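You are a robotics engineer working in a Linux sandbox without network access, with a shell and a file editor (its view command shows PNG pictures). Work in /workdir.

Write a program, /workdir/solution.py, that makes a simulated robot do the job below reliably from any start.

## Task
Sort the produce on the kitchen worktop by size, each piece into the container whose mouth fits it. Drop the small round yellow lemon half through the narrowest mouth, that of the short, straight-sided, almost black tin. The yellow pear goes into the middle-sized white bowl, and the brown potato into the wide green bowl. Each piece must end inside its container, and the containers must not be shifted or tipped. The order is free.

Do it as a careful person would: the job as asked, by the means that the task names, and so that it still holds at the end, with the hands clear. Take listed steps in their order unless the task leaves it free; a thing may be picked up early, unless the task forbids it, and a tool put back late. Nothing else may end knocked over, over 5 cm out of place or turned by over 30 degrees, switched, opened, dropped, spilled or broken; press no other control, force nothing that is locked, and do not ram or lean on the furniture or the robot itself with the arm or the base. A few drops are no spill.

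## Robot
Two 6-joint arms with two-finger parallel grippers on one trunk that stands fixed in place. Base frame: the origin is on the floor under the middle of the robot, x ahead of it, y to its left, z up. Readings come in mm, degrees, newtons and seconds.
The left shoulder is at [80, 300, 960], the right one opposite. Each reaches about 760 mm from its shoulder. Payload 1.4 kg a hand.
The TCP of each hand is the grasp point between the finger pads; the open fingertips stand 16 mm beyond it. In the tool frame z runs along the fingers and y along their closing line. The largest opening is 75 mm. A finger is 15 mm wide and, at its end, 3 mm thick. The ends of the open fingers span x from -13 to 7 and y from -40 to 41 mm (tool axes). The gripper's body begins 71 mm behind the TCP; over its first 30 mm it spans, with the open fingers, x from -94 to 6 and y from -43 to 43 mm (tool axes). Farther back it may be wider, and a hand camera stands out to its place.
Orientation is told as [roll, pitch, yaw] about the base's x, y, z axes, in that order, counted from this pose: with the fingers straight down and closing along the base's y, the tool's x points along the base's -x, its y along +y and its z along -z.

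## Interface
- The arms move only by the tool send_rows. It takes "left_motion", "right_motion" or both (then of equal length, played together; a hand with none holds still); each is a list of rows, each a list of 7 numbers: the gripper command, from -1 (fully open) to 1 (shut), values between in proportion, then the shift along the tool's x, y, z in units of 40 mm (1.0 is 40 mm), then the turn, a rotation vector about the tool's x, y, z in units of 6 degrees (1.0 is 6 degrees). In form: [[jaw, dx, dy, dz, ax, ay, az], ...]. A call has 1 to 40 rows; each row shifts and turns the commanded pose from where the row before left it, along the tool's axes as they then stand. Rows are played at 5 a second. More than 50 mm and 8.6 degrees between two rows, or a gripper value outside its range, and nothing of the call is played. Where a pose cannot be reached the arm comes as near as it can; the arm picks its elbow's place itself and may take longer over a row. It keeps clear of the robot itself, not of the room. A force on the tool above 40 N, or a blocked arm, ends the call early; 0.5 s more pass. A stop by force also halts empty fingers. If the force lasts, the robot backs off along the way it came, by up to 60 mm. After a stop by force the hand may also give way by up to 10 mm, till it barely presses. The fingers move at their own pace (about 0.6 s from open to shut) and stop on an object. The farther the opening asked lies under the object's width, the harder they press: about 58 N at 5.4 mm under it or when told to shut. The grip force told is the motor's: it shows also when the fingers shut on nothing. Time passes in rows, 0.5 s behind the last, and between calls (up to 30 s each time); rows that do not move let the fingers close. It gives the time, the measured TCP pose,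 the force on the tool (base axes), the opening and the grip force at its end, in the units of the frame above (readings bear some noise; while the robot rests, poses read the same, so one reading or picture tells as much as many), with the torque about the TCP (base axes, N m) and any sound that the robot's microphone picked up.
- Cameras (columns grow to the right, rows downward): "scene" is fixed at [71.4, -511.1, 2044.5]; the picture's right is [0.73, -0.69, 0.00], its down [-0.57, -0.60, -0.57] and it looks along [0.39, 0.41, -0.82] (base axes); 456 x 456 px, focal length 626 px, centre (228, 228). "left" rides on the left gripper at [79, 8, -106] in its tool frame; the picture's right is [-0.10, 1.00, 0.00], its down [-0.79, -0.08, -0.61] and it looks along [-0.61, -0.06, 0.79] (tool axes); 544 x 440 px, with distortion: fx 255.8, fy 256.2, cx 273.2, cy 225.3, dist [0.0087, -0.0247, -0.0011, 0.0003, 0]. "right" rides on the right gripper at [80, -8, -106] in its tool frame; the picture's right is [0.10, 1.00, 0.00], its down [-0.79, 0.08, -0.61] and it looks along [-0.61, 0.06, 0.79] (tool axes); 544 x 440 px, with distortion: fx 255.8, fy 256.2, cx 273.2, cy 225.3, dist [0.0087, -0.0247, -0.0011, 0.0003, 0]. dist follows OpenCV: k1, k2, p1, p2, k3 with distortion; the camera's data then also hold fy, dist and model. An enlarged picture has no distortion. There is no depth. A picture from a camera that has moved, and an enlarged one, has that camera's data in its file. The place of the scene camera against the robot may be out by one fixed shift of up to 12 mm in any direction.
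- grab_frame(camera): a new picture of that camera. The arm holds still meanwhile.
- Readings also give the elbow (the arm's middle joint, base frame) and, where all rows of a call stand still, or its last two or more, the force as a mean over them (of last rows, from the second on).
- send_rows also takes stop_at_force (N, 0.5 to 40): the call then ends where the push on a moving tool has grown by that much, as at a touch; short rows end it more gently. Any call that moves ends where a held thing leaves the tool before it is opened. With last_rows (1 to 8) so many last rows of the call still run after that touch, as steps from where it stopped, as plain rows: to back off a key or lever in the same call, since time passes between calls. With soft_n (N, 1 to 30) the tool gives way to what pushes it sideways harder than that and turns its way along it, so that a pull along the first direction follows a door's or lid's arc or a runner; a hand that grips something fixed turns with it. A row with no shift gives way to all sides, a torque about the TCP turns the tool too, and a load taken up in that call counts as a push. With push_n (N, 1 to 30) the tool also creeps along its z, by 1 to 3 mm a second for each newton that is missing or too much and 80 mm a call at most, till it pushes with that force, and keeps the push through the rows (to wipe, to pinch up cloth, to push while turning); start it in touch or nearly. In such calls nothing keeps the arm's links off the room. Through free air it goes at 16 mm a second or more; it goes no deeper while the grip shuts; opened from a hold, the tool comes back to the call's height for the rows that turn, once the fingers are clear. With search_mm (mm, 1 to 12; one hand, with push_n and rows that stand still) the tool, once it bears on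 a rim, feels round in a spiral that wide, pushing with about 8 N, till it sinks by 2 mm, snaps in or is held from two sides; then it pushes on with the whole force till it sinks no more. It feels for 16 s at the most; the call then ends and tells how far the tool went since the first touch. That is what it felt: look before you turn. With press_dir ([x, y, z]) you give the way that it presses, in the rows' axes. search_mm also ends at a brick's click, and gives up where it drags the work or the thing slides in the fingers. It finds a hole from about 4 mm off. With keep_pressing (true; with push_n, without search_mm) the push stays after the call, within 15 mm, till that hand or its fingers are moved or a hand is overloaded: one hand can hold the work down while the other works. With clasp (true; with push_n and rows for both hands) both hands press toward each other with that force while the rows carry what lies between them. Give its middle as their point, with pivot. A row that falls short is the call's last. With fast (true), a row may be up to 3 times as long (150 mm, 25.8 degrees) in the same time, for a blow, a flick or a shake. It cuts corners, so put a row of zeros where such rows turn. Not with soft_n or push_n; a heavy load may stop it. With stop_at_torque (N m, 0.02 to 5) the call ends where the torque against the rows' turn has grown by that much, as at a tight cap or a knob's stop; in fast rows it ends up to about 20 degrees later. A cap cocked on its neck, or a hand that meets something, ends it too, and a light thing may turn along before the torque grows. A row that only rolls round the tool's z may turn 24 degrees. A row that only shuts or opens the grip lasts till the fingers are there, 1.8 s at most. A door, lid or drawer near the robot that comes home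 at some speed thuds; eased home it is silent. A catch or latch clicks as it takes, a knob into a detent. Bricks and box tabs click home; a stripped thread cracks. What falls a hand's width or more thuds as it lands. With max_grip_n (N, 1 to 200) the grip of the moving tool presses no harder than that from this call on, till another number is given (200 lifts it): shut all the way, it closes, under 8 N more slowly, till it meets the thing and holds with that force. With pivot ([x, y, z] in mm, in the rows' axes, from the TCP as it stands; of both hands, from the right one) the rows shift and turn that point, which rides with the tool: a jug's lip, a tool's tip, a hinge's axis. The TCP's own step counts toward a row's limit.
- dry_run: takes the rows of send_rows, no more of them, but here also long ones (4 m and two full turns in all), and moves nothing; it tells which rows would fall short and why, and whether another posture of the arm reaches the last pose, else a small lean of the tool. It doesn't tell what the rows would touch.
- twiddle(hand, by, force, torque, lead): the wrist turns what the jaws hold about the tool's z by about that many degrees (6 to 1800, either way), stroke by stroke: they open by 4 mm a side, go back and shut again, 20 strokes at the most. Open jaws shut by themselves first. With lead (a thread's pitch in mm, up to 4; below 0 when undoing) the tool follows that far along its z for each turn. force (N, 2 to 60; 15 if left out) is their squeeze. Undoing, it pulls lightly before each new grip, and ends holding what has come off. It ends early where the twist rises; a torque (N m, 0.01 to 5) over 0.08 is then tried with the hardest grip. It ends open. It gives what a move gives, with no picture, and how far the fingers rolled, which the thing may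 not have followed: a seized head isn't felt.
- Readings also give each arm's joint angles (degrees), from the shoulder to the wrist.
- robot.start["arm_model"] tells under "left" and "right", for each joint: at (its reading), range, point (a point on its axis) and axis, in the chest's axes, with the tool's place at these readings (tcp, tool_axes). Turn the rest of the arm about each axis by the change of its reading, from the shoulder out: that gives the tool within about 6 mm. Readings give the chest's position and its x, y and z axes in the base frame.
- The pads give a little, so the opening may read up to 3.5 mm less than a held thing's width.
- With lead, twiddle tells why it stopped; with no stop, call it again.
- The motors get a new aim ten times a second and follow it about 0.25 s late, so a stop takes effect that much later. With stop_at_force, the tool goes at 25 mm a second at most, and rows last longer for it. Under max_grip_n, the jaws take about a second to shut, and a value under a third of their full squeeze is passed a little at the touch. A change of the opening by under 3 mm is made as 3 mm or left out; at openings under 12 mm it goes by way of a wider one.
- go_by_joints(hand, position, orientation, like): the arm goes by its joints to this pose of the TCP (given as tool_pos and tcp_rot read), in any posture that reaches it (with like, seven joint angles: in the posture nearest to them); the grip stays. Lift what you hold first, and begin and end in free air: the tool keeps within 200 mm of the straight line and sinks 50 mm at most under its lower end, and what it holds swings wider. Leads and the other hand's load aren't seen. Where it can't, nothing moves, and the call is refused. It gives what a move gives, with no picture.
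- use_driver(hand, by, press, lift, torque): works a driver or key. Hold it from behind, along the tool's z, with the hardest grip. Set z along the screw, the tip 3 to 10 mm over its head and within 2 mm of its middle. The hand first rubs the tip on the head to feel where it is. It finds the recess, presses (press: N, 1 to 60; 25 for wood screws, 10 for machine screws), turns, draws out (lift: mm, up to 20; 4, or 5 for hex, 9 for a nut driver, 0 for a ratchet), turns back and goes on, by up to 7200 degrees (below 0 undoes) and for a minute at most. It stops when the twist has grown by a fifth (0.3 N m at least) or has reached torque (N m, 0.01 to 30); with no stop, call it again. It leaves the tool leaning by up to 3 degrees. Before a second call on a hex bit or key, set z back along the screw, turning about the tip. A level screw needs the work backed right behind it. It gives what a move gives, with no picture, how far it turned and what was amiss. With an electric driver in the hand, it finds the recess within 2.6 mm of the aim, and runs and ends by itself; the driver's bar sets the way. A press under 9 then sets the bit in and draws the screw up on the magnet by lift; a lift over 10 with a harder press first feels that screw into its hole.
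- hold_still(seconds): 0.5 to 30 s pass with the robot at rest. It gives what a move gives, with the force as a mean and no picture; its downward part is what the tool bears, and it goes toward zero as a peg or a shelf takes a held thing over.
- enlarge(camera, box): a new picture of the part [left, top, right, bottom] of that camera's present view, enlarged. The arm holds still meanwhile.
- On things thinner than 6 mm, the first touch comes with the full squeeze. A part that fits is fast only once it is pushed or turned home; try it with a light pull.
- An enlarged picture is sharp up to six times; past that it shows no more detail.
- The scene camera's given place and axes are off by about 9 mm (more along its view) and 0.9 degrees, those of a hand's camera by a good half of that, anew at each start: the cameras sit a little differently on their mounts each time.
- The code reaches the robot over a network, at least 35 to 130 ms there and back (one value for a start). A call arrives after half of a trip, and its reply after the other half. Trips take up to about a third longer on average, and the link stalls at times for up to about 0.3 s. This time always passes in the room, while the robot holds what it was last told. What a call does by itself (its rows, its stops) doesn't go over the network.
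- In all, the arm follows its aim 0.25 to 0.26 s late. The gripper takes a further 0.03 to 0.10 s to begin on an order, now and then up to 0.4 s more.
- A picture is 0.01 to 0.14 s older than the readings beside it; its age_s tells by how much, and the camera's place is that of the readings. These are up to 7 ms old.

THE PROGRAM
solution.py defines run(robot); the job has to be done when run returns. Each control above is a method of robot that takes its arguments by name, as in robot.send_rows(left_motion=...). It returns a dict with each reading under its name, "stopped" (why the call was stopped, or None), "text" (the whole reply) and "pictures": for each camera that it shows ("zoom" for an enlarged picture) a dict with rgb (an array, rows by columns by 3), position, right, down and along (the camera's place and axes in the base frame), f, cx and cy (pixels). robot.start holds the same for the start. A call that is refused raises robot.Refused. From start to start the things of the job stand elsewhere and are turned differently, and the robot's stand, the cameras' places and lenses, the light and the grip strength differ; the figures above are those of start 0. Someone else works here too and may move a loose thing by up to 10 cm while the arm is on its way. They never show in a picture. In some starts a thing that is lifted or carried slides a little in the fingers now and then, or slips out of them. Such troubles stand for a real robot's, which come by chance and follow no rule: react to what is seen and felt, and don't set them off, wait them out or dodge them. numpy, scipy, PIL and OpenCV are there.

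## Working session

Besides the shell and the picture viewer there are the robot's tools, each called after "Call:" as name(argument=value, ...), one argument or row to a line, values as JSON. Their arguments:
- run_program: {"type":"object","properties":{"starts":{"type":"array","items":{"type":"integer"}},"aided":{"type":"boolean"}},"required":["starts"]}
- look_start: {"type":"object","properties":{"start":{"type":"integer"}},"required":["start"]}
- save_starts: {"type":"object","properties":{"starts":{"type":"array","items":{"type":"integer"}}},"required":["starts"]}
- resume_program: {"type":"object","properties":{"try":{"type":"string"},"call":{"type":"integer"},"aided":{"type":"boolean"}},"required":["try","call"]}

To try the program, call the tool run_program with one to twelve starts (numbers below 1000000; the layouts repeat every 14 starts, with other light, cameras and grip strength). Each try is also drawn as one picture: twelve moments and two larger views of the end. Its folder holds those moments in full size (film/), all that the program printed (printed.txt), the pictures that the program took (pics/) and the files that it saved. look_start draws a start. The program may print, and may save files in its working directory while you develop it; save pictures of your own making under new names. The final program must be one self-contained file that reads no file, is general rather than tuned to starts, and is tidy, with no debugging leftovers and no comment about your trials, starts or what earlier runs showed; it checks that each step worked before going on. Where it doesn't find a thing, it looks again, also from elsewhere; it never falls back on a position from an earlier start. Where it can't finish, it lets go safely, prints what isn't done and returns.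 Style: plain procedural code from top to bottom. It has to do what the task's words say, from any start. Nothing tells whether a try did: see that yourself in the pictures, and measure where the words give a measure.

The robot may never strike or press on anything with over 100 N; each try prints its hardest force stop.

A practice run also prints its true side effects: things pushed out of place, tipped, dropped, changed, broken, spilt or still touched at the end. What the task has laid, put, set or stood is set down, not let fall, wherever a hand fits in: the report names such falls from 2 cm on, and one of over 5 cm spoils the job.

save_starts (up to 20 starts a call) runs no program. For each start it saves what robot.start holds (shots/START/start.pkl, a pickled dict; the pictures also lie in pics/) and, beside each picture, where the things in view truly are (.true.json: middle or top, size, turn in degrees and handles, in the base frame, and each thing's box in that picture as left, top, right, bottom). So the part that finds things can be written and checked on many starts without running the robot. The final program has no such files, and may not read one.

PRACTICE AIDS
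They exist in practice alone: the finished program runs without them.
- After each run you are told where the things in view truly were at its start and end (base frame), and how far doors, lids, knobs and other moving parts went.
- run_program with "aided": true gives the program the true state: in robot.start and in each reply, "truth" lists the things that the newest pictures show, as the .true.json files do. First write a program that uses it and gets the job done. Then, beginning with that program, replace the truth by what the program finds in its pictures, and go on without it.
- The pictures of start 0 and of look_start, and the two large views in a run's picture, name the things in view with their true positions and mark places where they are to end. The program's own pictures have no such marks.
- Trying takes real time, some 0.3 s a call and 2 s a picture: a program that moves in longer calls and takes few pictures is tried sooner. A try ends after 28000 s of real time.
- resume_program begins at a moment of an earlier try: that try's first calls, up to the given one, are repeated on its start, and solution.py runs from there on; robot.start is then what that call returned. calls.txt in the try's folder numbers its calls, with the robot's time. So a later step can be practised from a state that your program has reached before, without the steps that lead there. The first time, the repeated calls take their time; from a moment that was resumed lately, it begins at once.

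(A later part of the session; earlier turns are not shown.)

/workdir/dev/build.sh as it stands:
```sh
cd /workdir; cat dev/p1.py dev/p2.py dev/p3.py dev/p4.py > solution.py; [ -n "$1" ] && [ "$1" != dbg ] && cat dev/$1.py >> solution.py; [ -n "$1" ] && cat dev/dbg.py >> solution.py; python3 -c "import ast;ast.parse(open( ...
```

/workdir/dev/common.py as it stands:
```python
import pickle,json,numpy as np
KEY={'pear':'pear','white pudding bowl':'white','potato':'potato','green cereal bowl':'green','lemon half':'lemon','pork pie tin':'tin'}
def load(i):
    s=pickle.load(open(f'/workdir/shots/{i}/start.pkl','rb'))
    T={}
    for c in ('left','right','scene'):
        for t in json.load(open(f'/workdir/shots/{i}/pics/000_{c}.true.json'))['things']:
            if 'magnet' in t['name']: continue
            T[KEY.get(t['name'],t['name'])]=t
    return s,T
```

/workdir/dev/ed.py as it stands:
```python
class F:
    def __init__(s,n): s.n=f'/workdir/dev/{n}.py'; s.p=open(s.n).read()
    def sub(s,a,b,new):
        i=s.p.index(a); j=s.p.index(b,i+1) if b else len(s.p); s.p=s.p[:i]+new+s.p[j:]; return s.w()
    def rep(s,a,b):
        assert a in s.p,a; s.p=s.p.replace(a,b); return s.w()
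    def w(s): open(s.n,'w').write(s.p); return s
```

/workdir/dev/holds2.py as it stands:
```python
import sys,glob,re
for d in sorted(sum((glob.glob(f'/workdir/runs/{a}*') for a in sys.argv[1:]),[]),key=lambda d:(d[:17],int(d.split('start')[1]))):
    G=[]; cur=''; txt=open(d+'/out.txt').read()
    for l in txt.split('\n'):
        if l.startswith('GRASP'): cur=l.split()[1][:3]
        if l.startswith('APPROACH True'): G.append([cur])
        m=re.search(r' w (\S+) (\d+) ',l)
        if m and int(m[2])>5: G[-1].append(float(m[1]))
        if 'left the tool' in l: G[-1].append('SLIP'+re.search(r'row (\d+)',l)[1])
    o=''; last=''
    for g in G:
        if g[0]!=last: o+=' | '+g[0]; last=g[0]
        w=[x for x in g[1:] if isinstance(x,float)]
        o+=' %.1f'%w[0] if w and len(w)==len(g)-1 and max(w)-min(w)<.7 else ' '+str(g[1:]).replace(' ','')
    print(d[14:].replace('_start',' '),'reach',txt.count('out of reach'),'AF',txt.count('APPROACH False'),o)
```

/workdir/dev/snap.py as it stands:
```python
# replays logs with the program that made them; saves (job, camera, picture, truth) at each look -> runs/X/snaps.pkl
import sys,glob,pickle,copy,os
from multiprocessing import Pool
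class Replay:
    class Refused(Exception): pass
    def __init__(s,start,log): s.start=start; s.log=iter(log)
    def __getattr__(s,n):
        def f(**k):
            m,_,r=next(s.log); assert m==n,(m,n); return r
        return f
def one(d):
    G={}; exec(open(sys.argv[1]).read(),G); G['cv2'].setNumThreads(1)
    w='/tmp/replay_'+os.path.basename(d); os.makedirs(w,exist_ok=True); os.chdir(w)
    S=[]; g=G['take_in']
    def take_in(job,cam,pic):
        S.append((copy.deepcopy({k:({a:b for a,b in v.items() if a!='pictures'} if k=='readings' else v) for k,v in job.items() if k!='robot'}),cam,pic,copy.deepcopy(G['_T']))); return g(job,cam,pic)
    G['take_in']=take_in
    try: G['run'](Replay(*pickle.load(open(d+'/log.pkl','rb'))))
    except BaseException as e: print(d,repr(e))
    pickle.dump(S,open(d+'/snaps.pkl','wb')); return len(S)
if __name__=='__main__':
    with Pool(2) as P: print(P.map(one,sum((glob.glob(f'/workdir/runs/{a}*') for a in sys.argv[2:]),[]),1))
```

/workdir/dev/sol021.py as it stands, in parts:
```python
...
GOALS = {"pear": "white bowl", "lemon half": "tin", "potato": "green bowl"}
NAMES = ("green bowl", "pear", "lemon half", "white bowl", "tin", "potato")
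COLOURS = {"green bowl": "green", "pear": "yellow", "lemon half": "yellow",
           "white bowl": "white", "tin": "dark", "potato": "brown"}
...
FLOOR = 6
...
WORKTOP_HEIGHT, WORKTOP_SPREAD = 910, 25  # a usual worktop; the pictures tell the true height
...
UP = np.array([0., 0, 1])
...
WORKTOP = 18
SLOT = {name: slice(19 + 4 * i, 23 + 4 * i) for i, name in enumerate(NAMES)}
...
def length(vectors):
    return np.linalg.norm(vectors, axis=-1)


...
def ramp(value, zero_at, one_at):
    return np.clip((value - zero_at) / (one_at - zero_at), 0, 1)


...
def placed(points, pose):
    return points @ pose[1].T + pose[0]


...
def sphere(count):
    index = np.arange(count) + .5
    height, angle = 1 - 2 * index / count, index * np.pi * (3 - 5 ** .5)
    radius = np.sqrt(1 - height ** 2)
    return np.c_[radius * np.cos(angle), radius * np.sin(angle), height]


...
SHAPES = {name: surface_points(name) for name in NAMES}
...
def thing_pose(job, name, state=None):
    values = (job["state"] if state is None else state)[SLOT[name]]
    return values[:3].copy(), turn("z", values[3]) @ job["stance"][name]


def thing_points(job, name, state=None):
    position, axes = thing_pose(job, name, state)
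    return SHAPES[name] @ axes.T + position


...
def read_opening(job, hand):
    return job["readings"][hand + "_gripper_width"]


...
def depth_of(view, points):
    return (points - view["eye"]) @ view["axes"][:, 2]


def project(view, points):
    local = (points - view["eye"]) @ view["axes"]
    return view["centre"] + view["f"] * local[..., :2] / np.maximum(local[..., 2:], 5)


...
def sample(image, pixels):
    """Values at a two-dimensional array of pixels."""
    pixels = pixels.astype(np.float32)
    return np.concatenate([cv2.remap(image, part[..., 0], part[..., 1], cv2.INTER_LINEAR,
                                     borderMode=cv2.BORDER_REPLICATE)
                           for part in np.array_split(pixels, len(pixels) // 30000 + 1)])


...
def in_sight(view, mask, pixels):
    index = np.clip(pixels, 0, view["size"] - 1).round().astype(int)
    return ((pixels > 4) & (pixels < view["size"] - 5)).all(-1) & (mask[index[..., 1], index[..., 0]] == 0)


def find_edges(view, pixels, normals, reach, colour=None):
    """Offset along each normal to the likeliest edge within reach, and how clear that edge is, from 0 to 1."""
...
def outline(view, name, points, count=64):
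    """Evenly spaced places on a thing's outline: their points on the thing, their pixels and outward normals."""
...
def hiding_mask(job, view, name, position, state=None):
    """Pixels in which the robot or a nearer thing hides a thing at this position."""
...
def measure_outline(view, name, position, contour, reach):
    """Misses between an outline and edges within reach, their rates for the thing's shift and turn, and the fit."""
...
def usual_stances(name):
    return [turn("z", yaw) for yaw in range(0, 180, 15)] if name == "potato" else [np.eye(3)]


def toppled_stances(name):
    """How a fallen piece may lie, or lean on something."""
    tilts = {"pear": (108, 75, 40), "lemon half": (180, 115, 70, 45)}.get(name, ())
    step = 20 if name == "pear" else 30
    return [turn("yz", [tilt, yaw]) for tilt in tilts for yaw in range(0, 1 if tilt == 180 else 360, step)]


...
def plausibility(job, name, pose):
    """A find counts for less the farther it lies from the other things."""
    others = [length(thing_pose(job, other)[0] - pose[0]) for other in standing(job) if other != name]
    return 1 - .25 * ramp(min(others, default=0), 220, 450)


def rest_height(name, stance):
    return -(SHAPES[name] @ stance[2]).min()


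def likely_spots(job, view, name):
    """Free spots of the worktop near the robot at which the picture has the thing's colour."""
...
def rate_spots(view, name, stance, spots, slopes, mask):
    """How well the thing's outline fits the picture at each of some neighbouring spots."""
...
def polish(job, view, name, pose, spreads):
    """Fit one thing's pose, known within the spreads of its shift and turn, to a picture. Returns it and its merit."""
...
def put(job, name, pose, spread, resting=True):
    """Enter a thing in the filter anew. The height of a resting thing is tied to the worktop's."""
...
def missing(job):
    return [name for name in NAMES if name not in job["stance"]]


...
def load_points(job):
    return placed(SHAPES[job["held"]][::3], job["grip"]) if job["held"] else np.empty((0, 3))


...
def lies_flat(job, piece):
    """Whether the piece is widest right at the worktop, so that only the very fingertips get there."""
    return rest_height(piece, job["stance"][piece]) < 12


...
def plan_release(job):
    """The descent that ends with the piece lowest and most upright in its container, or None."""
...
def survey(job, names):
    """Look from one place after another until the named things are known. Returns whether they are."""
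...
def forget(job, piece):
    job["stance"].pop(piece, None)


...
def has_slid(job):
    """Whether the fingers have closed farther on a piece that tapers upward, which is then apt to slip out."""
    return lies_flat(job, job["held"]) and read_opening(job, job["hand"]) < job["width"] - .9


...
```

View /workdir/dev/v.png

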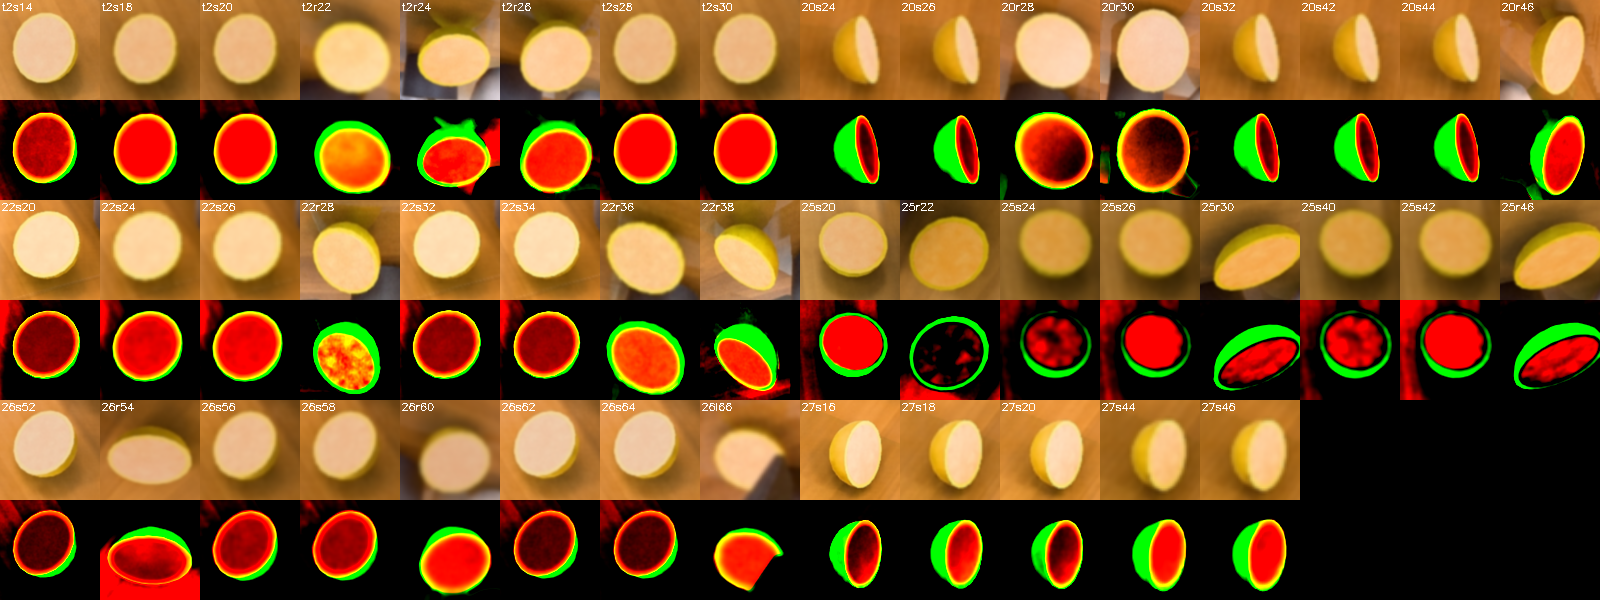

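```bash
cd /workdir/dev && PYTHONPATH=. python3 - <<'EOF'
from ed import F
f=F('p1')
f.rep('"hand": None, "held": None, "grip": None, "inside": {},','"hand": None, "held": None, "grip": None, "inside": {}, "upset": set(),')
f=F('p2')
f.rep('''            "white": ramp(''','''            "flesh": ramp(redder, -.55, -.45) * ramp(yellower, .25, .05) * ramp(lighter, .2, .35),
            "white": ramp(''')
f.rep('''    return {colour: values.astype(np.float32) for colour, values in maps.items()}
''','''    maps["cut lemon"] = np.maximum(maps["yellow"], maps["flesh"])
    return {colour: values.astype(np.float32) for colour, values in maps.items()}


def colour_of(view, name, pose):
    cut_shows = name == "lemon half" and (view["eye"] - pose[0]) @ pose[1][:, 2] < 0
    return "cut lemon" if cut_shows else COLOURS[name]
''')
f.rep('def measure_outline(view, name, position, contour, reach):','def measure_outline(view, name, pose, contour, reach):')
f.rep('''    misses, clear = find_edges(view, pixels, normals, reach, COLOURS[name])
''','''    colour = colour_of(view, name, pose)
    misses, clear = find_edges(view, pixels, normals, reach, colour)
''')
f.rep('coloured = sample(view["colours"][COLOURS[name]], inner)','coloured = sample(view["colours"][colour], inner)')
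f.rep('np.radians(np.cross(places - position, rate))], "growth"','np.radians(np.cross(places - pose[0], rate))], "growth"')
f.rep('colour = cv2.GaussianBlur(view["colours"][COLOURS[name]], (0, 0), blur)','colour = cv2.GaussianBlur(view["colours"][colour_of(view, name, thing_pose(job, name))], (0, 0), blur)')
f.rep('measure_outline(view, name, state[SLOT[name]][:3], contour, reach)','measure_outline(view, name, thing_pose(job, name, state), contour, reach)')
f.rep('measure_outline(view, name, pose[0], contour,','measure_outline(view, name, pose, contour,')
f.rep('(180, 115, 70, 45)','(180, 147, 111, 70, 45)')
f.rep('''def likely_spots(job, view, name):
    """Free spots of the worktop near the robot at which the picture has the thing's colour."""''','''def likely_spots(job, view, name, colour):
    """Free spots of the worktop near the robot at which the picture has the thing's colour."""''')
f.rep('''    colour = sample(cv2.GaussianBlur(view["colours"][COLOURS[name]], (0, 0), 3), pixels[:, None])[:, 0]
    return spots[in_sight(view, view["mask"], pixels) & (depth_of(view, spots) > 90) & (colour > .4)]''','''    coloured = sample(cv2.GaussianBlur(view["colours"][colour], (0, 0), 3), pixels[:, None])[:, 0] > .4
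    return spots[in_sight(view, view["mask"], pixels) & (depth_of(view, spots) > 90) & coloured]''')
f.sub('def rate_spots','def polish','''def rate_spots(view, name, stance, spots, slopes, mask):
    """How well the thing's outline fits the picture at each of some neighbouring spots."""
    positions = spots + UP * rest_height(name, stance)
    pose = positions.mean(0), stance
    places, _, normals = outline(view, name, placed(SHAPES[name], pose), 36)
    pixels = project(view, places + (positions - pose[0])[:, None])
    along_x, along_y = sample(slopes[0], pixels), sample(slopes[1], pixels)
    outward = length(along_x * normals[:, :1] + along_y * normals[:, 1:])
    across = length(along_x * normals[:, 1:] - along_y * normals[:, :1])
    merit = (outward - across) / (outward + across + .03)
    margin = normals * (1 + 5 * view["f"] / depth_of(view, spots.mean(0)))
    colour = colour_of(view, name, pose)
    merit *= .2 + .8 * sample(view["colours"][colour], pixels - margin)
    if colour != "brown":
        merit *= 1 - .7 * sample(view["colours"][COLOURS[name]], pixels + margin)
    if colour == "cut lemon":
        merit *= .4 + .6 * sample(view["colours"]["flesh"], project(view, positions[:, None]))
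    seen = in_sight(view, mask, pixels)
    return (merit * seen).sum(1) / np.maximum(seen.sum(1), .75 * len(places))


''')
f.sub('def search(','def put(','''def search_stances(job, view, name, stances, colour, tilting):
    """Look all over the worktop for a thing in about one of these stances. Returns its likeliest pose and the merit."""
    spots = likely_spots(job, view, name, colour)
    best = None, 0
    if not len(spots):
        return best
    blur = 1.3 * max(1, view["f"] / np.median(depth_of(view, spots)))
    blurred = cv2.GaussianBlur(view["channels"], (0, 0), blur) * np.float32(blur / 5.2)
    slopes = [cv2.Sobel(blurred, -1, 1, 0), cv2.Sobel(blurred, -1, 0, 1)]
    size = 160 if view["camera"] == "scene" else 60
    tiles = np.floor(spots[:, 0] / size) * 1000 + np.floor(spots[:, 1] / size)
    rated, tried = [], []
    for tile in (spots[tiles == number] for number in np.unique(tiles)):
        mask = hiding_mask(job, view, name, tile.mean(0))
        for stance in stances:
            merit = rate_spots(view, name, stance, tile, slopes, mask)
            rated.append((merit.max(), tile[merit.argmax()] + UP * rest_height(name, stance), stance))
    spreads = 30, 30, 2 + 3 * job["cov"][WORKTOP, WORKTOP] ** .5, tilting, tilting, 30
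    for _, position, stance in sorted(rated, key=lambda entry: -entry[0]):
        if len(tried) < 10 and sum(length(position - other) < 35 for other in tried) < 3:
            tried.append(position)
            pose, merit = polish(job, view, name, (position, stance), spreads)
            best = max(best, (pose, merit * plausibility(job, name, pose)), key=lambda entry: entry[1])
    return best


def search(job, view, name):
    """A thing's likeliest pose and its merit: as it usually stands or, if it may have been upset, toppled."""
    pose, merit = search_stances(job, view, name, usual_stances(name), COLOURS[name], .01)
    if name in job["upset"] and merit < TOPPLED_TRUST:
        colour = "cut lemon" if name == "lemon half" else COLOURS[name]
        toppled_pose, toppled_merit = search_stances(job, view, name, toppled_stances(name), colour, 12)
        if TOPPLED_TRUST * toppled_merit > merit:
            return toppled_pose, TOPPLED_TRUST * toppled_merit
    return pose, merit


''')
f.sub('def worktop_spread','def plausibility','')
F('p1').rep('WORKTOP_HEIGHT, WORKTOP_SPREAD =','TOPPLED_TRUST = .85\nWORKTOP_HEIGHT, WORKTOP_SPREAD =')
f=F('p4')
f.rep('''        expected = thing_pose(job, piece)[0]
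''','''        if distance == 0:
            job["upset"].add(piece)
        expected = thing_pose(job, piece)[0]
''')
f.rep('''    survey(job, NAMES)
''','''    survey(job, NAMES)
    job["upset"].update(missing(job))
''')
EOF
cat > ts.py <<'EOF'
# search quality on snapshots: lemon forgotten, then searched
import sys,glob,pickle,copy; sys.path.insert(0,'/workdir/dev')
from plan import *
import plan
from multiprocessing import Pool
def one(d):
    cv2.setNumThreads(1); o=d[-2:]; last=None; n='lemon half'; tt=[]
    for k,(job,cam,pic,T) in enumerate(pickle.load(open(d+'/snaps.pkl','rb'))):
        t=T[n]
        if t['tilt']<40 or job['held'] or n in job['inside'] or len(tt)>34: continue
        job['upset']={n}; forget(job,n); plan.search=lambda *a:(None,0); v=take_in(job,cam,pic)
        P=thing_points(job,'tin'); c=np.array(t['centre'])+(P.min(0)+P.max(0))/2-T['tin']['centre']
        vis=in_sight(v,hiding_mask(job,v,n,c),project(v,c+25*sphere(30))).mean()>.8 and depth_of(v,c)>0
        t0=time.time(); pose,m=search(job,v,n); tt.append(time.time()-t0)
        if t['tilt']!=last: last=t['tilt']; o+=' |T%d'%last
        if pose is None: continue
        Q=placed(SHAPES[n],pose); e=length((Q.min(0)+Q.max(0))/2-c); a=pose[1][:,2]
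        if e<15: o+=' %s%d:%d(%d,%d)'%(cam[0],k,100*m,np.degrees(np.arccos(a[2])),np.degrees(np.arctan2(a[1],a[0])))
        elif vis or m>.6: o+=' %s%d:%s%d'%(cam[0],k,'MISS' if vis else 'false',100*m)+('e%d'%e)
    return o+' t%.1f'%max(tt)
if __name__=='__main__':
    with Pool(2) as P: print('\n'.join(P.map(one,sum((sorted(glob.glob(f'/workdir/runs/{a}*')) for a in sys.argv[1:]),[]),1)))
EOF
time OMP_NUM_THREADS=1 python3 ts.py 021
```

```text
t2 |T147 s14:84(146,6) s15:84(146,5) r16:83(146,6) s17:82(135,111) s18:85(135,110) s19:84(134,111) s20:85(135,109) l21:81(146,14) r22:MISS85e19 r23:MISS81e16 r24:84(149,5) r25:MISS81e16 r26:MISS81e16 s27:83(134,112) s28:85(135,109) s29:84(134,110) s30:85(143,0) l31:79(146,14) r32:MISS85e19 r33:MISS82e16 r34:84(149,5) r35:MISS81e16 r36:83(145,4) r37:83(145,4) r38:83(145,3) r39:83(145,5) r40:84(145,3) r41:85(144,4) r42:84(144,3) |T174 s44:85(175,-166) s45:85(174,-166) r46:80(123,70) s47:85(175,-167) s48:85(177,173) s49:85(175,-167) t5.3
20 |T111 s20:85(110,6) s21:85(110,6) s23:82(111,5) s24:84(108,8) s25:81(112,5) s26:84(108,8) l27:80(109,9) r28:MISS85e17 l29:MISS84e16 r30:85(112,20) s31:82(112,5) s32:84(107,8) r33:85(113,18) s41:80(111,5) s42:84(108,9) s43:81(111,5) s44:84(107,9) l45:78(110,9) r46:81(111,4) s47:80(111,5) s48:84(108,9) r49:MISS85e15 r50:84(110,5) r51:85(114,19) r52:85(112,4) r53:82(109,8) r54:MISS85e15 r55:85(112,4) r56:83(110,3) t7.2
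22 |T147 s20:MISS85e15 s21:82(147,15) r22:85(157,148) s23:MISS85e16 s24:85(147,11) s25:MISS85e15 s26:85(147,9) r27:85(146,17) r28:85(147,19) r29:84(147,19) r30:85(147,18) r31:83(147,16) s32:85(147,6) s33:85(147,10) s34:MISS85e15 s35:85(147,10) r36:85(147,20) r37:85(147,18) r38:84(147,20) r39:84(147,16) l40:false62e303 s49:MISS85e16 s50:85(146,11) s51:MISS85e16 s52:85(147,11) r53:84(146,19) r54:85(147,19) r55:84(147,17) r56:85(147,19) r57:85(146,19) |T169 t8.8
25 |T180 s20:84(179,-10) s21:84(179,-10) r22:85(146,40) s23:84(178,-6) s24:85(137,36) s25:84(179,-14) s26:MISS84e17 r27:false84e21 r30:69(174,156) s39:84(178,17) s40:85(176,42) s41:85(178,35) s42:85(178,46) r46:77(174,-125) s48:82(178,36) s49:85(176,46) s50:85(178,31) s51:85(178,56) r55:78(173,-132) t8.5
26 |T147 s52:84(145,-23) s53:84(145,-23) r54:83(147,-21) s55:83(147,-21) s56:MISS82e16 s57:84(146,-22) s58:MISS84e16 l59:60(144,-9) r60:MISS74e16 r61:84(147,-23) s62:83(147,-23) s63:MISS84e16 s64:83(147,-22) s65:MISS82e16 l66:70(141,-5) r67:MISS77e17 r68:84(146,-25) s69:83(147,-23) s70:MISS82e16 s71:83(147,-22) s72:MISS84e16 l73:false85e19 r74:MISS78e15 r75:83(148,-23) r76:84(147,-22) r77:84(147,-24) r78:82(147,-25) r79:85(146,-24) r80:83(147,-26) r81:80(147,-24) r82:85(146,-24) r83:81(147,-24) r84:82(146,-25) r85:85(146,-24) r86:MISS82e16 t5.1
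27 |T111 s15:84(111,-44) s16:84(111,-44) r17:85(110,-45) s18:82(111,-45) s19:85(111,-45) s20:82(111,-45) s21:85(111,-46) r25:56(111,-91) r26:false65e548 s34:80(111,-44) s35:85(111,-45) s36:81(111,-44) s37:85(111,-46) r41:60(69,-83) s43:80(111,-44) s44:85(111,-45) s45:82(111,-45) s46:85(111,-45) r50:61(70,-84) t5.2
real	4m30.200s
user	8m53.450s
sys	0m0.395s
```

```bash
cd /workdir && sh dev/build.sh slip2; rm -f runs/021*/snaps.pkl.tmp; df -h . | tail -1
```

```text
1397 solution.py
/dev/vda        252G  6.5G   75G   8% /
```

Call:
run_program(
  starts=[20,25,26,27,28,29],
  aided=true,
)

```text
start 20: the program ran to its end; ended at 153 s after 98 calls; force stops 0; side effects: none; picture: runs/022_start20/film.png
truly, at the start (base frame, mm): pear middle [627.0, -9.0, 973.0], turned 0.0 degrees; white pudding bowl middle [747.0, -19.0, 957.0], turned 0.0 degrees; potato middle [626.0, 131.0, 950.0], turned 0.0 degrees; green cereal bowl middle [736.0, 141.0, 954.0], turned 0.0 degrees; lemon half middle [628.0, -149.0, 940.0], turned 0.0 degrees; pork pie tin middle [748.0, -149.0, 954.0], turned 0.0 degrees; harbour magnet middle [484.0, -330.0, 708.0], turned -90.0 degrees; desert magnet middle [481.0, 228.0, 718.0], turned -90.0 degrees; forest magnet middle [483.0, -251.0, 654.0], turned -90.0 degrees; castle magnet middle [484.0, -419.0, 664.0], turned -90.0 degrees; zoo magnet middle [484.0, -330.0, 632.0], turned -90.0 degrees; vineyard magnet middle [481.0, 357.0, 645.0], turned -90.0 degrees; highlands magnet middle [484.0, -497.0, 717.0], turned -90.0 degrees; glacier magnet middle [482.0, 42.0, 748.0], turned -90.0 degrees; safari magnet middle [482.0, 166.0, 623.0], turned -90.0 degrees; lakes magnet middle [485.0, -578.0, 748.0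], turned -90.0 degrees
truly, at the end (base frame, mm): pear middle [747.0, -20.0, 979.0], turned -2.0 degrees; white pudding bowl middle [746.0, -20.0, 957.0], turned 0.0 degrees; potato middle [742.0, 139.0, 956.0], turned -7.0 degrees; green cereal bowl middle [738.0, 140.0, 954.0], turned 0.0 degrees; lemon half middle [756.0, -144.0, 944.0], turned -68.0 degrees; pork pie tin middle [749.0, -147.0, 954.0], turned 0.0 degrees; desert magnet middle [481.0, 228.0, 718.0], turned -90.0 degrees; harbour magnet middle [484.0, -330.0, 708.0], turned -90.0 degrees; small glass board middle [665.0, 491.0, 921.0], turned 0.0 degrees
in 3

start 25: the program ran to its end; ended at 157 s after 100 calls; force stops 0; side effects: none; picture: runs/022_start25/film.png
truly, at the start (base frame, mm): pear middle [493.0, -388.0, 959.0], turned -38.0 degrees; white pudding bowl middle [581.0, -470.0, 943.0], turned -38.0 degrees; potato middle [579.0, -278.0, 936.0], turned -38.0 degrees; green cereal bowl middle [672.0, -338.0, 941.0], turned -38.0 degrees; lemon half middle [406.0, -498.0, 926.0], turned -38.0 degrees; pork pie tin middle [501.0, -572.0, 940.0], turned -38.0 degrees; harbour magnet middle [181.0, -551.0, 695.0], turned -128.0 degrees; highlands magnet middle [79.0, -682.0, 704.0], turned -128.0 degrees; castle magnet middle [127.0, -621.0, 651.0], turned -128.0 degrees; forest magnet middle [230.0, -489.0, 641.0], turned -128.0 degrees; lakes magnet middle [28.0, -746.0, 735.0], turned -128.0 degrees; zoo magnet middle [181.0, -551.0, 619.0], turned -128.0 degrees; islands magnet middle [77.0, -685.0, 629.0], turned -128.0 degrees; large glass board middle [530.0, -405.0, 907.0], turned -38.0 degrees; alps magnet middle [27.0, -749.0, 659.0],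 turned -128.0 degrees; moors magnet middle [128.0, -619.0, 575.0], turned -128.0 degrees
truly, at the end (base frame, mm): pear middle [575.0, -466.0, 965.0], turned -45.0 degrees; white pudding bowl middle [580.0, -470.0, 943.0], turned -38.0 degrees; potato middle [672.0, -339.0, 942.0], turned -4.0 degrees; green cereal bowl middle [672.0, -338.0, 941.0], turned -38.0 degrees; lemon half middle [506.0, -579.0, 938.0], turned 173.0 degrees; pork pie tin middle [502.0, -573.0, 940.0], turned -39.0 degrees; large glass board middle [530.0, -405.0, 907.0], turned -38.0 degrees; glacier magnet middle [411.0, -258.0, 735.0], turned -128.0 degrees
in 3

start 26: the program ran to its end; ended at 162 s after 110 calls; force stops 0; side effects: none; picture: runs/022_start26/film.png
truly, at the start (base frame, mm): pear middle [613.0, -9.0, 958.0], turned 2.0 degrees; white pudding bowl middle [733.0, -14.0, 941.0], turned 2.0 degrees; potato middle [607.0, 131.0, 935.0], turned 2.0 degrees; green cereal bowl middle [717.0, 145.0, 939.0], turned 2.0 degrees; lemon half middle [619.0, -149.0, 924.0], turned 2.0 degrees; pork pie tin middle [739.0, -144.0, 938.0], turned 2.0 degrees; desert magnet middle [459.0, 222.0, 703.0], turned -88.0 degrees; harbour magnet middle [481.0, -335.0, 693.0], turned -88.0 degrees; forest magnet middle [478.0, -256.0, 639.0], turned -88.0 degrees; vineyard magnet middle [453.0, 352.0, 630.0], turned -88.0 degrees; castle magnet middle [485.0, -423.0, 649.0], turned -88.0 degrees; zoo magnet middle [481.0, -335.0, 617.0], turned -88.0 degrees; highlands magnet middle [488.0, -501.0, 702.0], turned -88.0 degrees; small glass board middle [633.0, 492.0, 906.0], turned 2.0 degrees; glacier magnet middle [466.0, 37.0, 733.0], turned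 -88.0 degrees; safari magnet middle [461.0, 161.0, 608.0], turned -88.0 degrees
truly, at the end (base frame, mm): pear middle [733.0, -15.0, 964.0], turned 5.0 degrees; white pudding bowl middle [733.0, -14.0, 941.0], turned 2.0 degrees; potato middle [719.0, 150.0, 941.0], turned -12.0 degrees; green cereal bowl middle [717.0, 145.0, 939.0], turned 2.0 degrees; lemon half middle [735.0, -144.0, 928.0], turned -5.0 degrees; pork pie tin middle [737.0, -144.0, 938.0], turned 2.0 degrees; small glass board middle [633.0, 492.0, 906.0], turned 2.0 degrees; desert magnet middle [459.0, 222.0, 703.0], turned -88.0 degrees; harbour magnet middle [481.0, -335.0, 693.0], turned -88.0 degrees
in 3

start 27: the program ran to its end; ended at 166 s after 104 calls; force stops 0; side effects: none; picture: runs/022_start27/film.png
truly, at the start (base frame, mm): pear middle [457.0, -441.0, 956.0], turned -44.0 degrees; white pudding bowl middle [537.0, -531.0, 940.0], turned -44.0 degrees; potato middle [553.0, -340.0, 933.0], turned -44.0 degrees; green cereal bowl middle [640.0, -408.0, 938.0], turned -44.0 degrees; lemon half middle [360.0, -542.0, 923.0], turned -44.0 degrees; pork pie tin middle [447.0, -625.0, 937.0], turned -44.0 degrees; harbour magnet middle [131.0, -573.0, 692.0], turned -134.0 degrees; forest magnet middle [186.0, -516.0, 638.0], turned -134.0 degrees; highlands magnet middle [17.0, -694.0, 701.0], turned -134.0 degrees; castle magnet middle [70.0, -637.0, 648.0], turned -134.0 degrees; large glass board middle [493.0, -461.0, 904.0], turned -44.0 degrees; zoo magnet middle [131.0, -573.0, 616.0], turned -134.0 degrees; lakes magnet middle [-39.0, -753.0, 732.0], turned -134.0 degrees; islands magnet middle [14.0, -696.0, 626.0], turned -134.0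 degrees; glacier magnet middle [388.0, -304.0, 732.0], turned -134.0 degrees; fjord magnet middle [186.0, -516.0, 562.0], turned -134.0 degrees
truly, at the end (base frame, mm): pear middle [528.0, -527.0, 962.0], turned -52.0 degrees; white pudding bowl middle [536.0, -531.0, 940.0], turned -43.0 degrees; potato middle [643.0, -409.0, 939.0], turned -13.0 degrees; green cereal bowl middle [640.0, -408.0, 938.0], turned -44.0 degrees; lemon half middle [460.0, -636.0, 927.0], turned 121.0 degrees; pork pie tin middle [456.0, -630.0, 937.0], turned -44.0 degrees; large glass board middle [493.0, -461.0, 904.0], turned -44.0 degrees; glacier magnet middle [388.0, -304.0, 732.0], turned -134.0 degrees
in 3

start 28: the program ran to its end; ended at 158 s after 106 calls; force stops 0; side effects: none; picture: runs/022_start28/film.png
truly, at the start (base frame, mm): pear middle [604.0, -17.0, 974.0], turned 3.0 degrees; white pudding bowl middle [725.0, -21.0, 958.0], turned 3.0 degrees; potato middle [597.0, 123.0, 951.0], turned 3.0 degrees; green cereal bowl middle [706.0, 138.0, 955.0], turned 3.0 degrees; lemon half middle [612.0, -157.0, 941.0], turned 3.0 degrees; pork pie tin middle [731.0, -151.0, 955.0], turned 3.0 degrees; harbour magnet middle [476.0, -345.0, 710.0], turned -87.0 degrees; desert magnet middle [447.0, 213.0, 720.0], turned -87.0 degrees; forest magnet middle [472.0, -266.0, 656.0], turned -87.0 degrees; zoo magnet middle [476.0, -344.0, 634.0], turned -87.0 degrees; castle magnet middle [481.0, -433.0, 666.0], turned -87.0 degrees; vineyard magnet middle [440.0, 342.0, 647.0], turned -87.0 degrees; highlands magnet middle [485.0, -511.0, 718.0], turned -87.0 degrees; fjord magnet middle [472.0, -266.0, 580.0], turned -87.0 degrees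; safari magnet middle [450.0, 151.0, 625.0], turned -87.0 degrees; moors magnet middle [481.0, -431.0, 590.0], turned -87.0 degrees
truly, at the end (base frame, mm): pear middle [727.0, -19.0, 980.0], turned -4.0 degrees; white pudding bowl middle [725.0, -21.0, 958.0], turned 3.0 degrees; potato middle [710.0, 141.0, 957.0], turned -13.0 degrees; green cereal bowl middle [708.0, 138.0, 955.0], turned 3.0 degrees; lemon half middle [739.0, -154.0, 945.0], turned -153.0 degrees; pork pie tin middle [733.0, -152.0, 955.0], turned 4.0 degrees; small glass board middle [618.0, 484.0, 922.0], turned 3.0 degrees; desert magnet middle [447.0, 213.0, 720.0], turned -87.0 degrees; harbour magnet middle [476.0, -345.0, 710.0], turned -87.0 degrees
in 3

start 29: the program ran to its end; ended at 186 s after 126 calls; force stops 0; side effects: none; picture: runs/022_start29/film.png
truly, at the start (base frame, mm): pear middle [454.0, -446.0, 973.0], turned -43.0 degrees; white pudding bowl middle [535.0, -535.0, 957.0], turned -43.0 degrees; potato middle [550.0, -344.0, 950.0], turned -43.0 degrees; green cereal bowl middle [637.0, -412.0, 955.0], turned -43.0 degrees; lemon half middle [358.0, -548.0, 940.0], turned -43.0 degrees; pork pie tin middle [446.0, -630.0, 954.0], turned -43.0 degrees; harbour magnet middle [129.0, -581.0, 709.0], turned -133.0 degrees; forest magnet middle [183.0, -523.0, 655.0], turned -133.0 degrees; large glass board middle [490.0, -466.0, 921.0], turned -43.0 degrees; castle magnet middle [69.0, -645.0, 665.0], turned -133.0 degrees; zoo magnet middle [129.0, -581.0, 633.0], turned -133.0 degrees; fjord magnet middle [183.0, -523.0, 579.0], turned -133.0 degrees; islands magnet middle [13.0, -704.0, 643.0], turned -133.0 degrees;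 moors magnet middle [70.0, -644.0, 589.0], turned -133.0 degrees; dunes magnet middle [128.0, -582.0, 556.0], turned -133.0 degrees
truly, at the end (base frame, mm): pear middle [531.0, -533.0, 979.0], turned -48.0 degrees; white pudding bowl middle [534.0, -535.0, 957.0], turned -43.0 degrees; potato middle [640.0, -413.0, 956.0], turned -10.0 degrees; green cereal bowl middle [637.0, -412.0, 955.0], turned -43.0 degrees; lemon half middle [443.0, -629.0, 944.0], turned -54.0 degrees; pork pie tin middle [446.0, -630.0, 954.0], turned -43.0 degrees; large glass board middle [490.0, -466.0, 921.0], turned -43.0 degrees; glacier magnet middle [384.0, -309.0, 749.0], turned -133.0 degrees; desert magnet middle [511.0, -174.0, 719.0], turned -133.0 degrees
in 3
```

```bash
cd /workdir; python3 dev/summ.py 022 | cut -c1-170; for s in 20 25 26 27 28 29; do python3 dev/story.py 022_start$s lem 700; done; python3 dev/holds2.py 022
```

```text
022_start20 calls 98 slips 0 noappr 0 nograsp 0 norel 0 stops 0 reach 0 shift 1 2 2 in 1/6/0 7/-4/169 4/6/1 col [0.87, 1.29, 0.93] fall ['44', '38', '27'] 
022_start25 calls 100 slips 0 noappr 0 nograsp 0 norel 0 stops 0 reach 0 shift 1 1 0 in 6/6/0 7/-12/112 1/6/0 col [1.19, 1.3, 1.22] fall ['16', '43', '14'] 
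022_start26 calls 110 slips 0 noappr 1 nograsp 0 norel 0 stops 0 reach 0 shift 0 2 0 in 1/6/0 2/4/0 5/6/0 col [1.04, 1.07, 1.0] fall ['37', '49', '15'] 
022_start27 calls 104 slips 0 noappr 0 nograsp 0 norel 0 stops 0 reach 1 shift 1 10 0 in 8/6/0 7/-5/169 3/6/0 col [0.85, 2.8, 0.97] fall ['14', '40', '11'] 
022_start28 calls 106 slips 0 noappr 1 nograsp 0 norel 0 stops 0 reach 0 shift 0 2 2 in 2/6/0 6/2/178 3/6/0 col [1.34, 1.49, 0.97] fall ['22', '38', '21'] 
022_start29 calls 126 slips 0 noappr 1 nograsp 0 norel 0 stops 0 reach 0 shift 1 0 0 in 3/6/0 3/4/0 3/5/1 col [0.98, 2.05, 0.91] fall ['16', '50', '12'] 
022_start20 lem  T([628,-149,940],0,0) s0:.0([620,-176,915],0)
 Gr h14 t48 AT #34w59.0 DROP2/1/7 LF T([645,-145,940],0,1) s14:.0([643,-154,918],0)
 Gr h14 t48 AT #53w59.2 DROP2/3/7 LF T([605,-137,948],111,-99) s20:.82([588,-143,950],111)
 Gr h-4 t56 AT #71w59.3 LT T([756,-144,944],169,-68) s27: c1.29
022_start25 lem  T([406,-498,926],0,-38) s0:.96([426,-488,877],0)
 Gr h-30 t40 AT #34w58.6 DROP2/2/7 LF T([437,-520,926],0,-38) s14:.0([439,-520,910],0)
 Gr h-30 t40 AT #53w58.2 DROP2/2/6 LF T([385,-496,934],112,175) s20:.85([373,-488,943],110)
 Gr h-36 t40 AT #71w58.6 LT T([506,-579,938],112,173) s27:.09 c1.30
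022_start26 lem  T([619,-149,924],0,2) s0:.94([619,-130,886],0)
 Gr h15 t48 AT #35w59.1 DROP2/1/7 LF T([638,-149,924],0,2) s14:.98([640,-148,904],0)
 Gr h15 t48 T([636,-55,924],0,4) s16:.97([638,-51,903],0) AF
 Gr h23 t48 AT #61w57.5 DROP2/1/7 LF T([647,-67,924],0,3) s23:.95([649,-66,906],0)
 Gr h22 t48 AT #80w58.7 LT T([735,-144,928],0,-5) s30: c1.07
022_start27 lem  T([360,-542,923],0,-44) s0:.0([330,-533,914],0)
 Gr h-39 t40 AT #37w58.3 DROP2/3/8 LF T([328,-538,931],111,171) s15:.85([314,-530,929],110)
 Gr h-31 t40 AT #55w59.2 DROP2/3/8 LF T([397,-600,924],156,154) s21:.82([387,-603,928],153)
 Gr h-3 t40 AT #73w59.2 LT T([460,-636,927],169,121) s28:.1 c2.80
022_start28 lem  T([612,-157,941],0,3) s0:.97([596,-149,902],0)
 Gr h15 t48 AT #42w58.6 DROP2/3/7 LF T([591,-156,949],112,160) s17:.83([569,-150,954],110)
 Gr h3 t56 AT #60w58.6 DROP2/3/8 LF T([667,-146,942],160,-179) s23:.85([656,-141,959],158)
 Gr h-15 t56 AT #78w58.8 LT T([739,-154,945],178,-153) s30:.48 c1.49
022_start29 lem  T([358,-548,940],0,-43) s0:.9([359,-553,912],0)
 Gr h-40 t40 T([388,-486,940],0,-44) s10:.0([386,-488,925],0) AF
 Gr h-30 t40 AT #42w58.6 DROP2/2/8 LF T([403,-524,940],0,-47) s17:.98([398,-529,922],0)
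 Gr h-34 t40 AT #61w58.6 DROP2/1/6 LF T([411,-542,940],0,-48) s23:.97([407,-546,923],0)
 Gr h-35 t40 AT #80w58.6 T([413,-543,940],0,-48) s29:.99([409,-547,923],0)
 Gr h-35 t40 AT #98w58.6 LT T([443,-629,944],0,-54) s36: c2.05
022 20 reach 0 AF 0  | pea 61.7 | lem 59.0 59.2 59.3 | pot 64.3
022 25 reach 0 AF 0  | pea 62.7 | lem 58.6 58.2 58.6 | pot 64.6
022 26 reach 0 AF 1  | pea 64.1 | lem 59.1 57.5 58.7 | pot 65.1
022 27 reach 1 AF 0  | pea 62.1 | lem 58.3 59.2 59.2 | pot 64.6
022 28 reach 0 AF 1  | pea [61.3,61.3,60.3,58.8,58.8,58.8] | lem 58.6 58.6 58.8 | pot 65.3
022 29 reach 0 AF 1  | pea 61.8 | lem 58.6 58.6 [58.6,55.9,55.8,55.6] 58.6 | pot 64.6
```

```bash
cd /workdir && cat > dev/sh.py <<'EOF'
# when do containers move? (aided runs)
import sys,glob,pickle,re,numpy as np
LONG={'green cereal bowl':'green','white pudding bowl':'white','pork pie tin':'tin'}
for d in sum((sorted(glob.glob(f'/workdir/runs/{a}*')) for a in sys.argv[1:]),[]):
    s,log=pickle.load(open(d+'/log.pkl','rb')); P={}; o=''; tag={}; cur='start'; n=0
    for l in open(d+'/out.txt'):
        w=l.split()
        if w and w[0] in('FORCED','LOWER_INTO_CONTAINER','APPROACH','GRASP','RELEASE'): cur=w[0][:3]+(w[1][0] if w[0][0] in 'LA' else ''); n=0
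        if w and w[0][0]=='#': n+=1; tag[int(w[0][1:])]=cur+str(n)
    for i,r in enumerate([s]+[e[2] for e in log]):
        for t in r.get('truth',[]):
            if t['name'] in LONG:
                c=np.array(t['centre']); k=LONG[t['name']]
                if k in P and np.linalg.norm(c-P[k])>1.2: o+=' %s#%d %s%s'%(k,i,tag.get(i,'pic'),(c-P[k])[:2].astype(int))
                P[k]=c
    print(d[14:],o)
EOF
python3 dev/sh.py 020 021 022
```

```text
020_start17 
020_start2  green#89 LOWT1[ 2 -1]
020_start21  green#75 LOWT1[-1  2]
020_start24  tin#48 LOWT1[-3 -1]
020_start39  tin#54 LOWT1[-2 -1]
020_start6  green#75 LOWT1[ 3 -1]
021_start2  tin#199 REL1[ 7 -1]
021_start20  white#20 LOWT1[-1 -1] green#108 LOWT1[ 3 -1]
021_start22  tin#151 REL1[-5 -1]
021_start25 
021_start26 
021_start27 
022_start20  white#21 LOWT1[-1 -1] tin#77 LOWT1[1 2] green#95 LOWT1[ 2 -1]
022_start25  tin#57 REL2[ 1 -1]
022_start26 
022_start27  tin#59 REL2[ 7 -4]
022_start28  tin#64 REL2[2 0] tin#83 REL1[-3 -1] green#103 LOWT1[2 0]
022_start29 
```

```bash
cd /workdir && awk '/^GRASP pear/,/^GRASP lemon/' runs/022_start28/out.txt | grep -v "search" | cut -c1-170 | head -48
```

```text
GRASP pear ('right', 29, 'tilt 56', array([-0.52, -0.28,  0.81])) 0.0s
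  #6 t11 r n12 at [ 521.4  -47.  1044.5] tilt 56 F [-4 -3 -2] w 75.0 0  
       err [ 1.2 -0.1 -2. ] W 0.02
LOOK 2 right z925.6 [3.1, 2.1, 0.1, 0.4, 1.7, 5.3]  gre 0.95/0.6[1,2,1] pea 0.93/1.0[-1,4,1] lem 0.94/0.6[-3,4,1] whi 0.73/0.6[-1,2,1] tin 0.96/0.8[-3,3,1] pot 0.89/1.0[2
  #8 t13 r n6 at [ 566.6  -32.5 1009. ] tilt 56 F [-5 -2 -2] w 75.0 0  
       err [-1.5 -0.4 -0.9] W 0.04
LOOK 3 right z926.3 [2.2, 3.9, 0.8, 0.4, 1.9, 5.4]  gre 0.93/0.3[3,1,2] pea 0.92/1.0[0,4,2] lem 1.00/0.2[-3,4,2] whi 0.76/0.5[0,1,1] tin 0.96/0.5[-2,2,1] pot 0.93/1.0[4,2
APPROACH False
  #10 t15 r n4 at [ 566.5  -30.4 1009.5] tilt 56 F [-5 -2 -1] w 75.0 0  
  #11 t17 r n6 at [ 519.8  -46.2 1045.2] tilt 56 F [6 2 2] w 75.0 0  
       err [-0.4  0.6 -1.3] W 0.07
LOOK 4 right z926.1 [2.2, 3.3, 1.2, 0.8, 1.9, 5.5]  gre 0.95/0.5[4,1,2] pea 0.97/1.0[0,4,2] lem 0.98/0.3[-3,4,2] whi 0.73/0.6[0,1,1] tin 0.92/0.8[-2,1,1] pot 0.95/1.0[4,2
GRASP pear ('right', 28, 'tilt 56', array([-0.52, -0.27,  0.81])) 0.0s
  #13 t18 r n2 at [ 532.7  -50.6 1068.6] tilt 56 F [-5 -1 -2] w 75.0 0  
       err [-0.2  0.1  1.5] W 0.04
LOOK 5 right z925.9 [1.8, 4.4, 1.3, 0.5, 1.7, 5.5]  gre 0.92/0.5[4,1,1] pea 0.94/1.0[1,4,2] lem 1.00/0.2[-3,4,1] whi 0.83/0.7[0,1,1] tin 0.95/1.0[-3,1,1] pot 0.91/1.0[5,1
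  #15 t20 r n6 at [ 568.4  -32.3 1009.4] tilt 56 F [-6 -2  0] w 75.0 0  
       err [-1.4 -0.5 -0.8] W 0.05
LOOK 6 right z925.9 [2.2, 4.3, 1.4, 0.5, 1.9, 5.5]  gre 0.82/0.3[4,1,1] pea 0.98/1.0[1,4,1] lem 1.00/0.2[-3,4,1] whi 0.77/0.5[0,1,1] tin 0.97/0.5[-3,1,1] pot 0.94/1.0[5,1
  #17 t22 r n7 at [588.6 -20.8 978.9] tilt 56 F [-6 -3 -1] w 75.0 0  
       err [-1.2  0.4 -0.5] W 0.06
LOOK 7 right z926.0 [2.4, 3.4, 1.1, 0.4, 1.9, 5.6]  gre 0.13/0.2[4,1,2] pea 0.89/1.0[1,4,2] whi 0.87/0.4[0,2,1] tin 0.97/0.5[-3,2,1] pot 0.90/1.0[4,2,1]
  #19 t24 r n5 at [600.7 -14.  962.9] tilt 56 F [-4 -4 -1] w 75.0 0  
       err [-0.2  0.7  1.2] W 0.04
LOOK 8 right z925.9 [2.7, 2.5, 1.0, 0.2, 2.0, 5.7]  pea 0.84/0.5[1,4,2] whi 0.69/0.4[0,3,1] tin 0.80/0.4[-2,3,1] pot 0.78/0.9[3,2,1]
APPROACH True
  #21 t26 r n4 at [602.7 -13.5 964.9] tilt 56 F [ 0 -2  1] w 61.3 15  
  #22 t28 r n9 at [ 603.3  -13.7 1046.4] tilt 57 F [-6 -4 -5] w 61.3 14  
       err [ 0.6 -0.2  1.5] W 1.92
LOOK 9 right z925.9 [3.2, 1.8, 1.4, 0.5, 2.3, 5.5]  gre 0.88/0.6[3,3,1] whi 0.89/0.8[0,3,1] tin 0.94/0.3[-2,3,1] pot 0.95/1.0[3,2,1]
HOLD True [ 2.9 -0.2  6.8]
PICK_UP True
RELEASE ('fall 28 cost 34 tilt 72', array([719.2, -20.2, 999. ])) 0.3s
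  #24 t32 r n7 at [ 715.4  -21.  1047.4] tilt 73 F [-3  0 -2] w 60.3 16  
       err [1.8 1.6 1.9] W 1.85
LOOK 10 right z926.9 [5.9, 2.7, -1.3, 0.5, 2.4, 5.0]  gre 0.99/0.4[1,1,3] whi 0.86/0.6[-3,1,2]
HOLD True [ 8.5 -1.2 10.1]
RELEASE ('fall 22 cost 28 tilt 72', array([ 715.4,  -21.3, 1000.5])) 0.3s
  #26 t35 r n11 at [716.6 -21.7 993.8] tilt 71 F [ 3  2 -2] w 58.8 16  
       err [ 1.2 -0.3 -6.6] W 2.10
  #27 t36 r n1 at [717.5 -22.  995.7] tilt 72 F [-7 -3 -5] w 58.8 15  
  #28 t37 r n1 at [718.1 -21.5 999.2] tilt 72 F [-7 -3 -5] w 58.8 16  
LOWER_INTO_CONTAINER True
  #29 t38 r n4 at [ 721.3  -20.3 1012. ] tilt 74 F [ 4  2 -2] w 68.9 0  
  #30 t41 r n11 at [ 695.1  -31.  1087.3] tilt 74 F [4 2 0] w 68.9 0  
       err [ 0.5  0.6 -4.6] W 0.07
  #31 t45 r n17 at [ 318.3 -299.1 1102. ] tilt 31 F [2 2 2] w 68.9 0  
       err [-1.7  0.9  0.1] W 0.06
```

```bash
cd /workdir/dev && PYTHONPATH=. python3 - <<'EOF'
from ed import F
f=F('p3')
f.rep('else (0, 0, 5))','else (-3, 0, 3))')
f.rep('''    return {"cost": falls[lowest] + .4 * leaning + .4 * short, "over": over, "down": (positions[lowest], axes),
            "fall": falls[lowest]}''','''    return {"cost": falls[lowest] + .4 * leaning + .4 * short, "over": over, "down": (positions[lowest], axes)}''')
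f=F('p4')
f.sub('def has_slid','def pick_up','''def has_slid(job):
    """Whether the fingers have closed farther since the grasp: off its widest part, the piece is apt to slip out."""
    return job["width"] - read_opening(job, job["hand"]) > (.9 if lies_flat(job, job["held"]) else 2)


''')
f=F('dbg')
f.rep("r.get('fall',-1)","_fall(job,r)")
f.rep("def _a_fit","def _fall(job,r): return placed(load_points(job),r['down'])[:,2].min()-thing_pose(job,GOALS[job['held']])[0][2]-FLOOR\ndef _a_fit")
f=F('plan')
f.rep("r=plan_release(job); job['held']=None","r=plan_release(job)\n    if r: r['fall']=placed(load_points(job),r['down'])[:,2].min()-thing_pose(job,GOALS[piece])[0][2]-FLOOR\n    job['held']=None")
EOF
cd ..; sh dev/build.sh dbg; python3 dev/plan.py | cut -c1-150
```

```text
1382 solution.py
0 z914  | pea r721 r52 t72 f33 s0 | lem r687 r48 t72 f45 s1 | pot r666 l52 t57 f24 s0
1 z925  | pea r529 r40 t33 f15 s0 | lem r507 r40 t72 f42 s1 | pot r587 r44 t42 f15 s0
2 z920  | pea r716 l52 t72 f33 s0 | lem r699 r48 t72 f45 s1 | pot r655 l52 t57 f24 s0
3 z919  | pea r708 r52 t69 f32 s0 | lem r673 r48 t72 f45 s1 | pot r726 l52 t72 f37 s8
4 z914  | pea r732 l52 t72 f35 s9 | lem r716 r48 t72 f45 s1 | pot r659 l52 t57 f24 s0
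5 z912  | pea r720 r52 t72 f33 s0 | lem r678 r48 t72 f45 s1 | pot r698 l52 t66 f27 s0
6 z910  | pea r742 r52 t75 f41 s9 | lem r704 r48 t72 f45 s1 | pot r694 l52 t63 f27 s0
7 z915  | pea r506 r40 t27 f11 s0 | lem r485 r40 t72 f42 s1 | pot r565 r40 t36 f9 s0
8 z914  | pea r723 r52 t72 f33 s0 | lem r679 r48 t72 f45 s1 | pot r729 l52 t72 f37 s8
9 z914  | pea r522 r40 t30 f14 s0 | lem r494 r40 t72 f42 s1 | pot r586 r44 t42 f13 s0
10 z922  | pea r548 r40 t36 f17 s0 | lem r505 r40 t72 f42 s1 | pot r609 r48 t48 f18 s0
11 z919  | pea r548 r40 t36 f17 s0 | lem r518 r40 t72 f42 s1 | pot r613 r48 t48 f18 s0
12 z915  | pea r731 r52 t72 f35 s9 | lem r696 r48 t72 f45 s1 | pot r675 l52 t60 f25 s0
13 z920  | pea r529 r40 t33 f15 s0 | lem r505 r40 t72 f42 s1 | pot r589 r44 t42 f15 s0
19 z916  | pea r524 l40 t30 f14 s0 | lem r583 l44 t60 f50 s0 | pot r483 l40 t30 f4 s0
23 z925  | pea r749 r52 t81 f53 s7 | lem r706 r48 t72 f45 s1 | pot r705 l52 t69 f30 s0
24 z908  | pea r713 l52 t69 f32 s0 | lem r728 r48 t72 f45 s1 | pot r659 l52 t57 f24 s0
34 z918  | pea r515 r40 t30 f12 s0 | lem r493 r40 t72 f42 s1 | pot r573 r40 t39 f12 s0
39 z907  | pea r718 l52 t72 f33 s0 | lem r742 r48 t75 f47 s1 | pot r657 l52 t54 f22 s0
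40 z924  | pea r702 r52 t69 f32 s0 | lem r685 r48 t72 f45 s1 | pot r708 l52 t69 f30 s0
```

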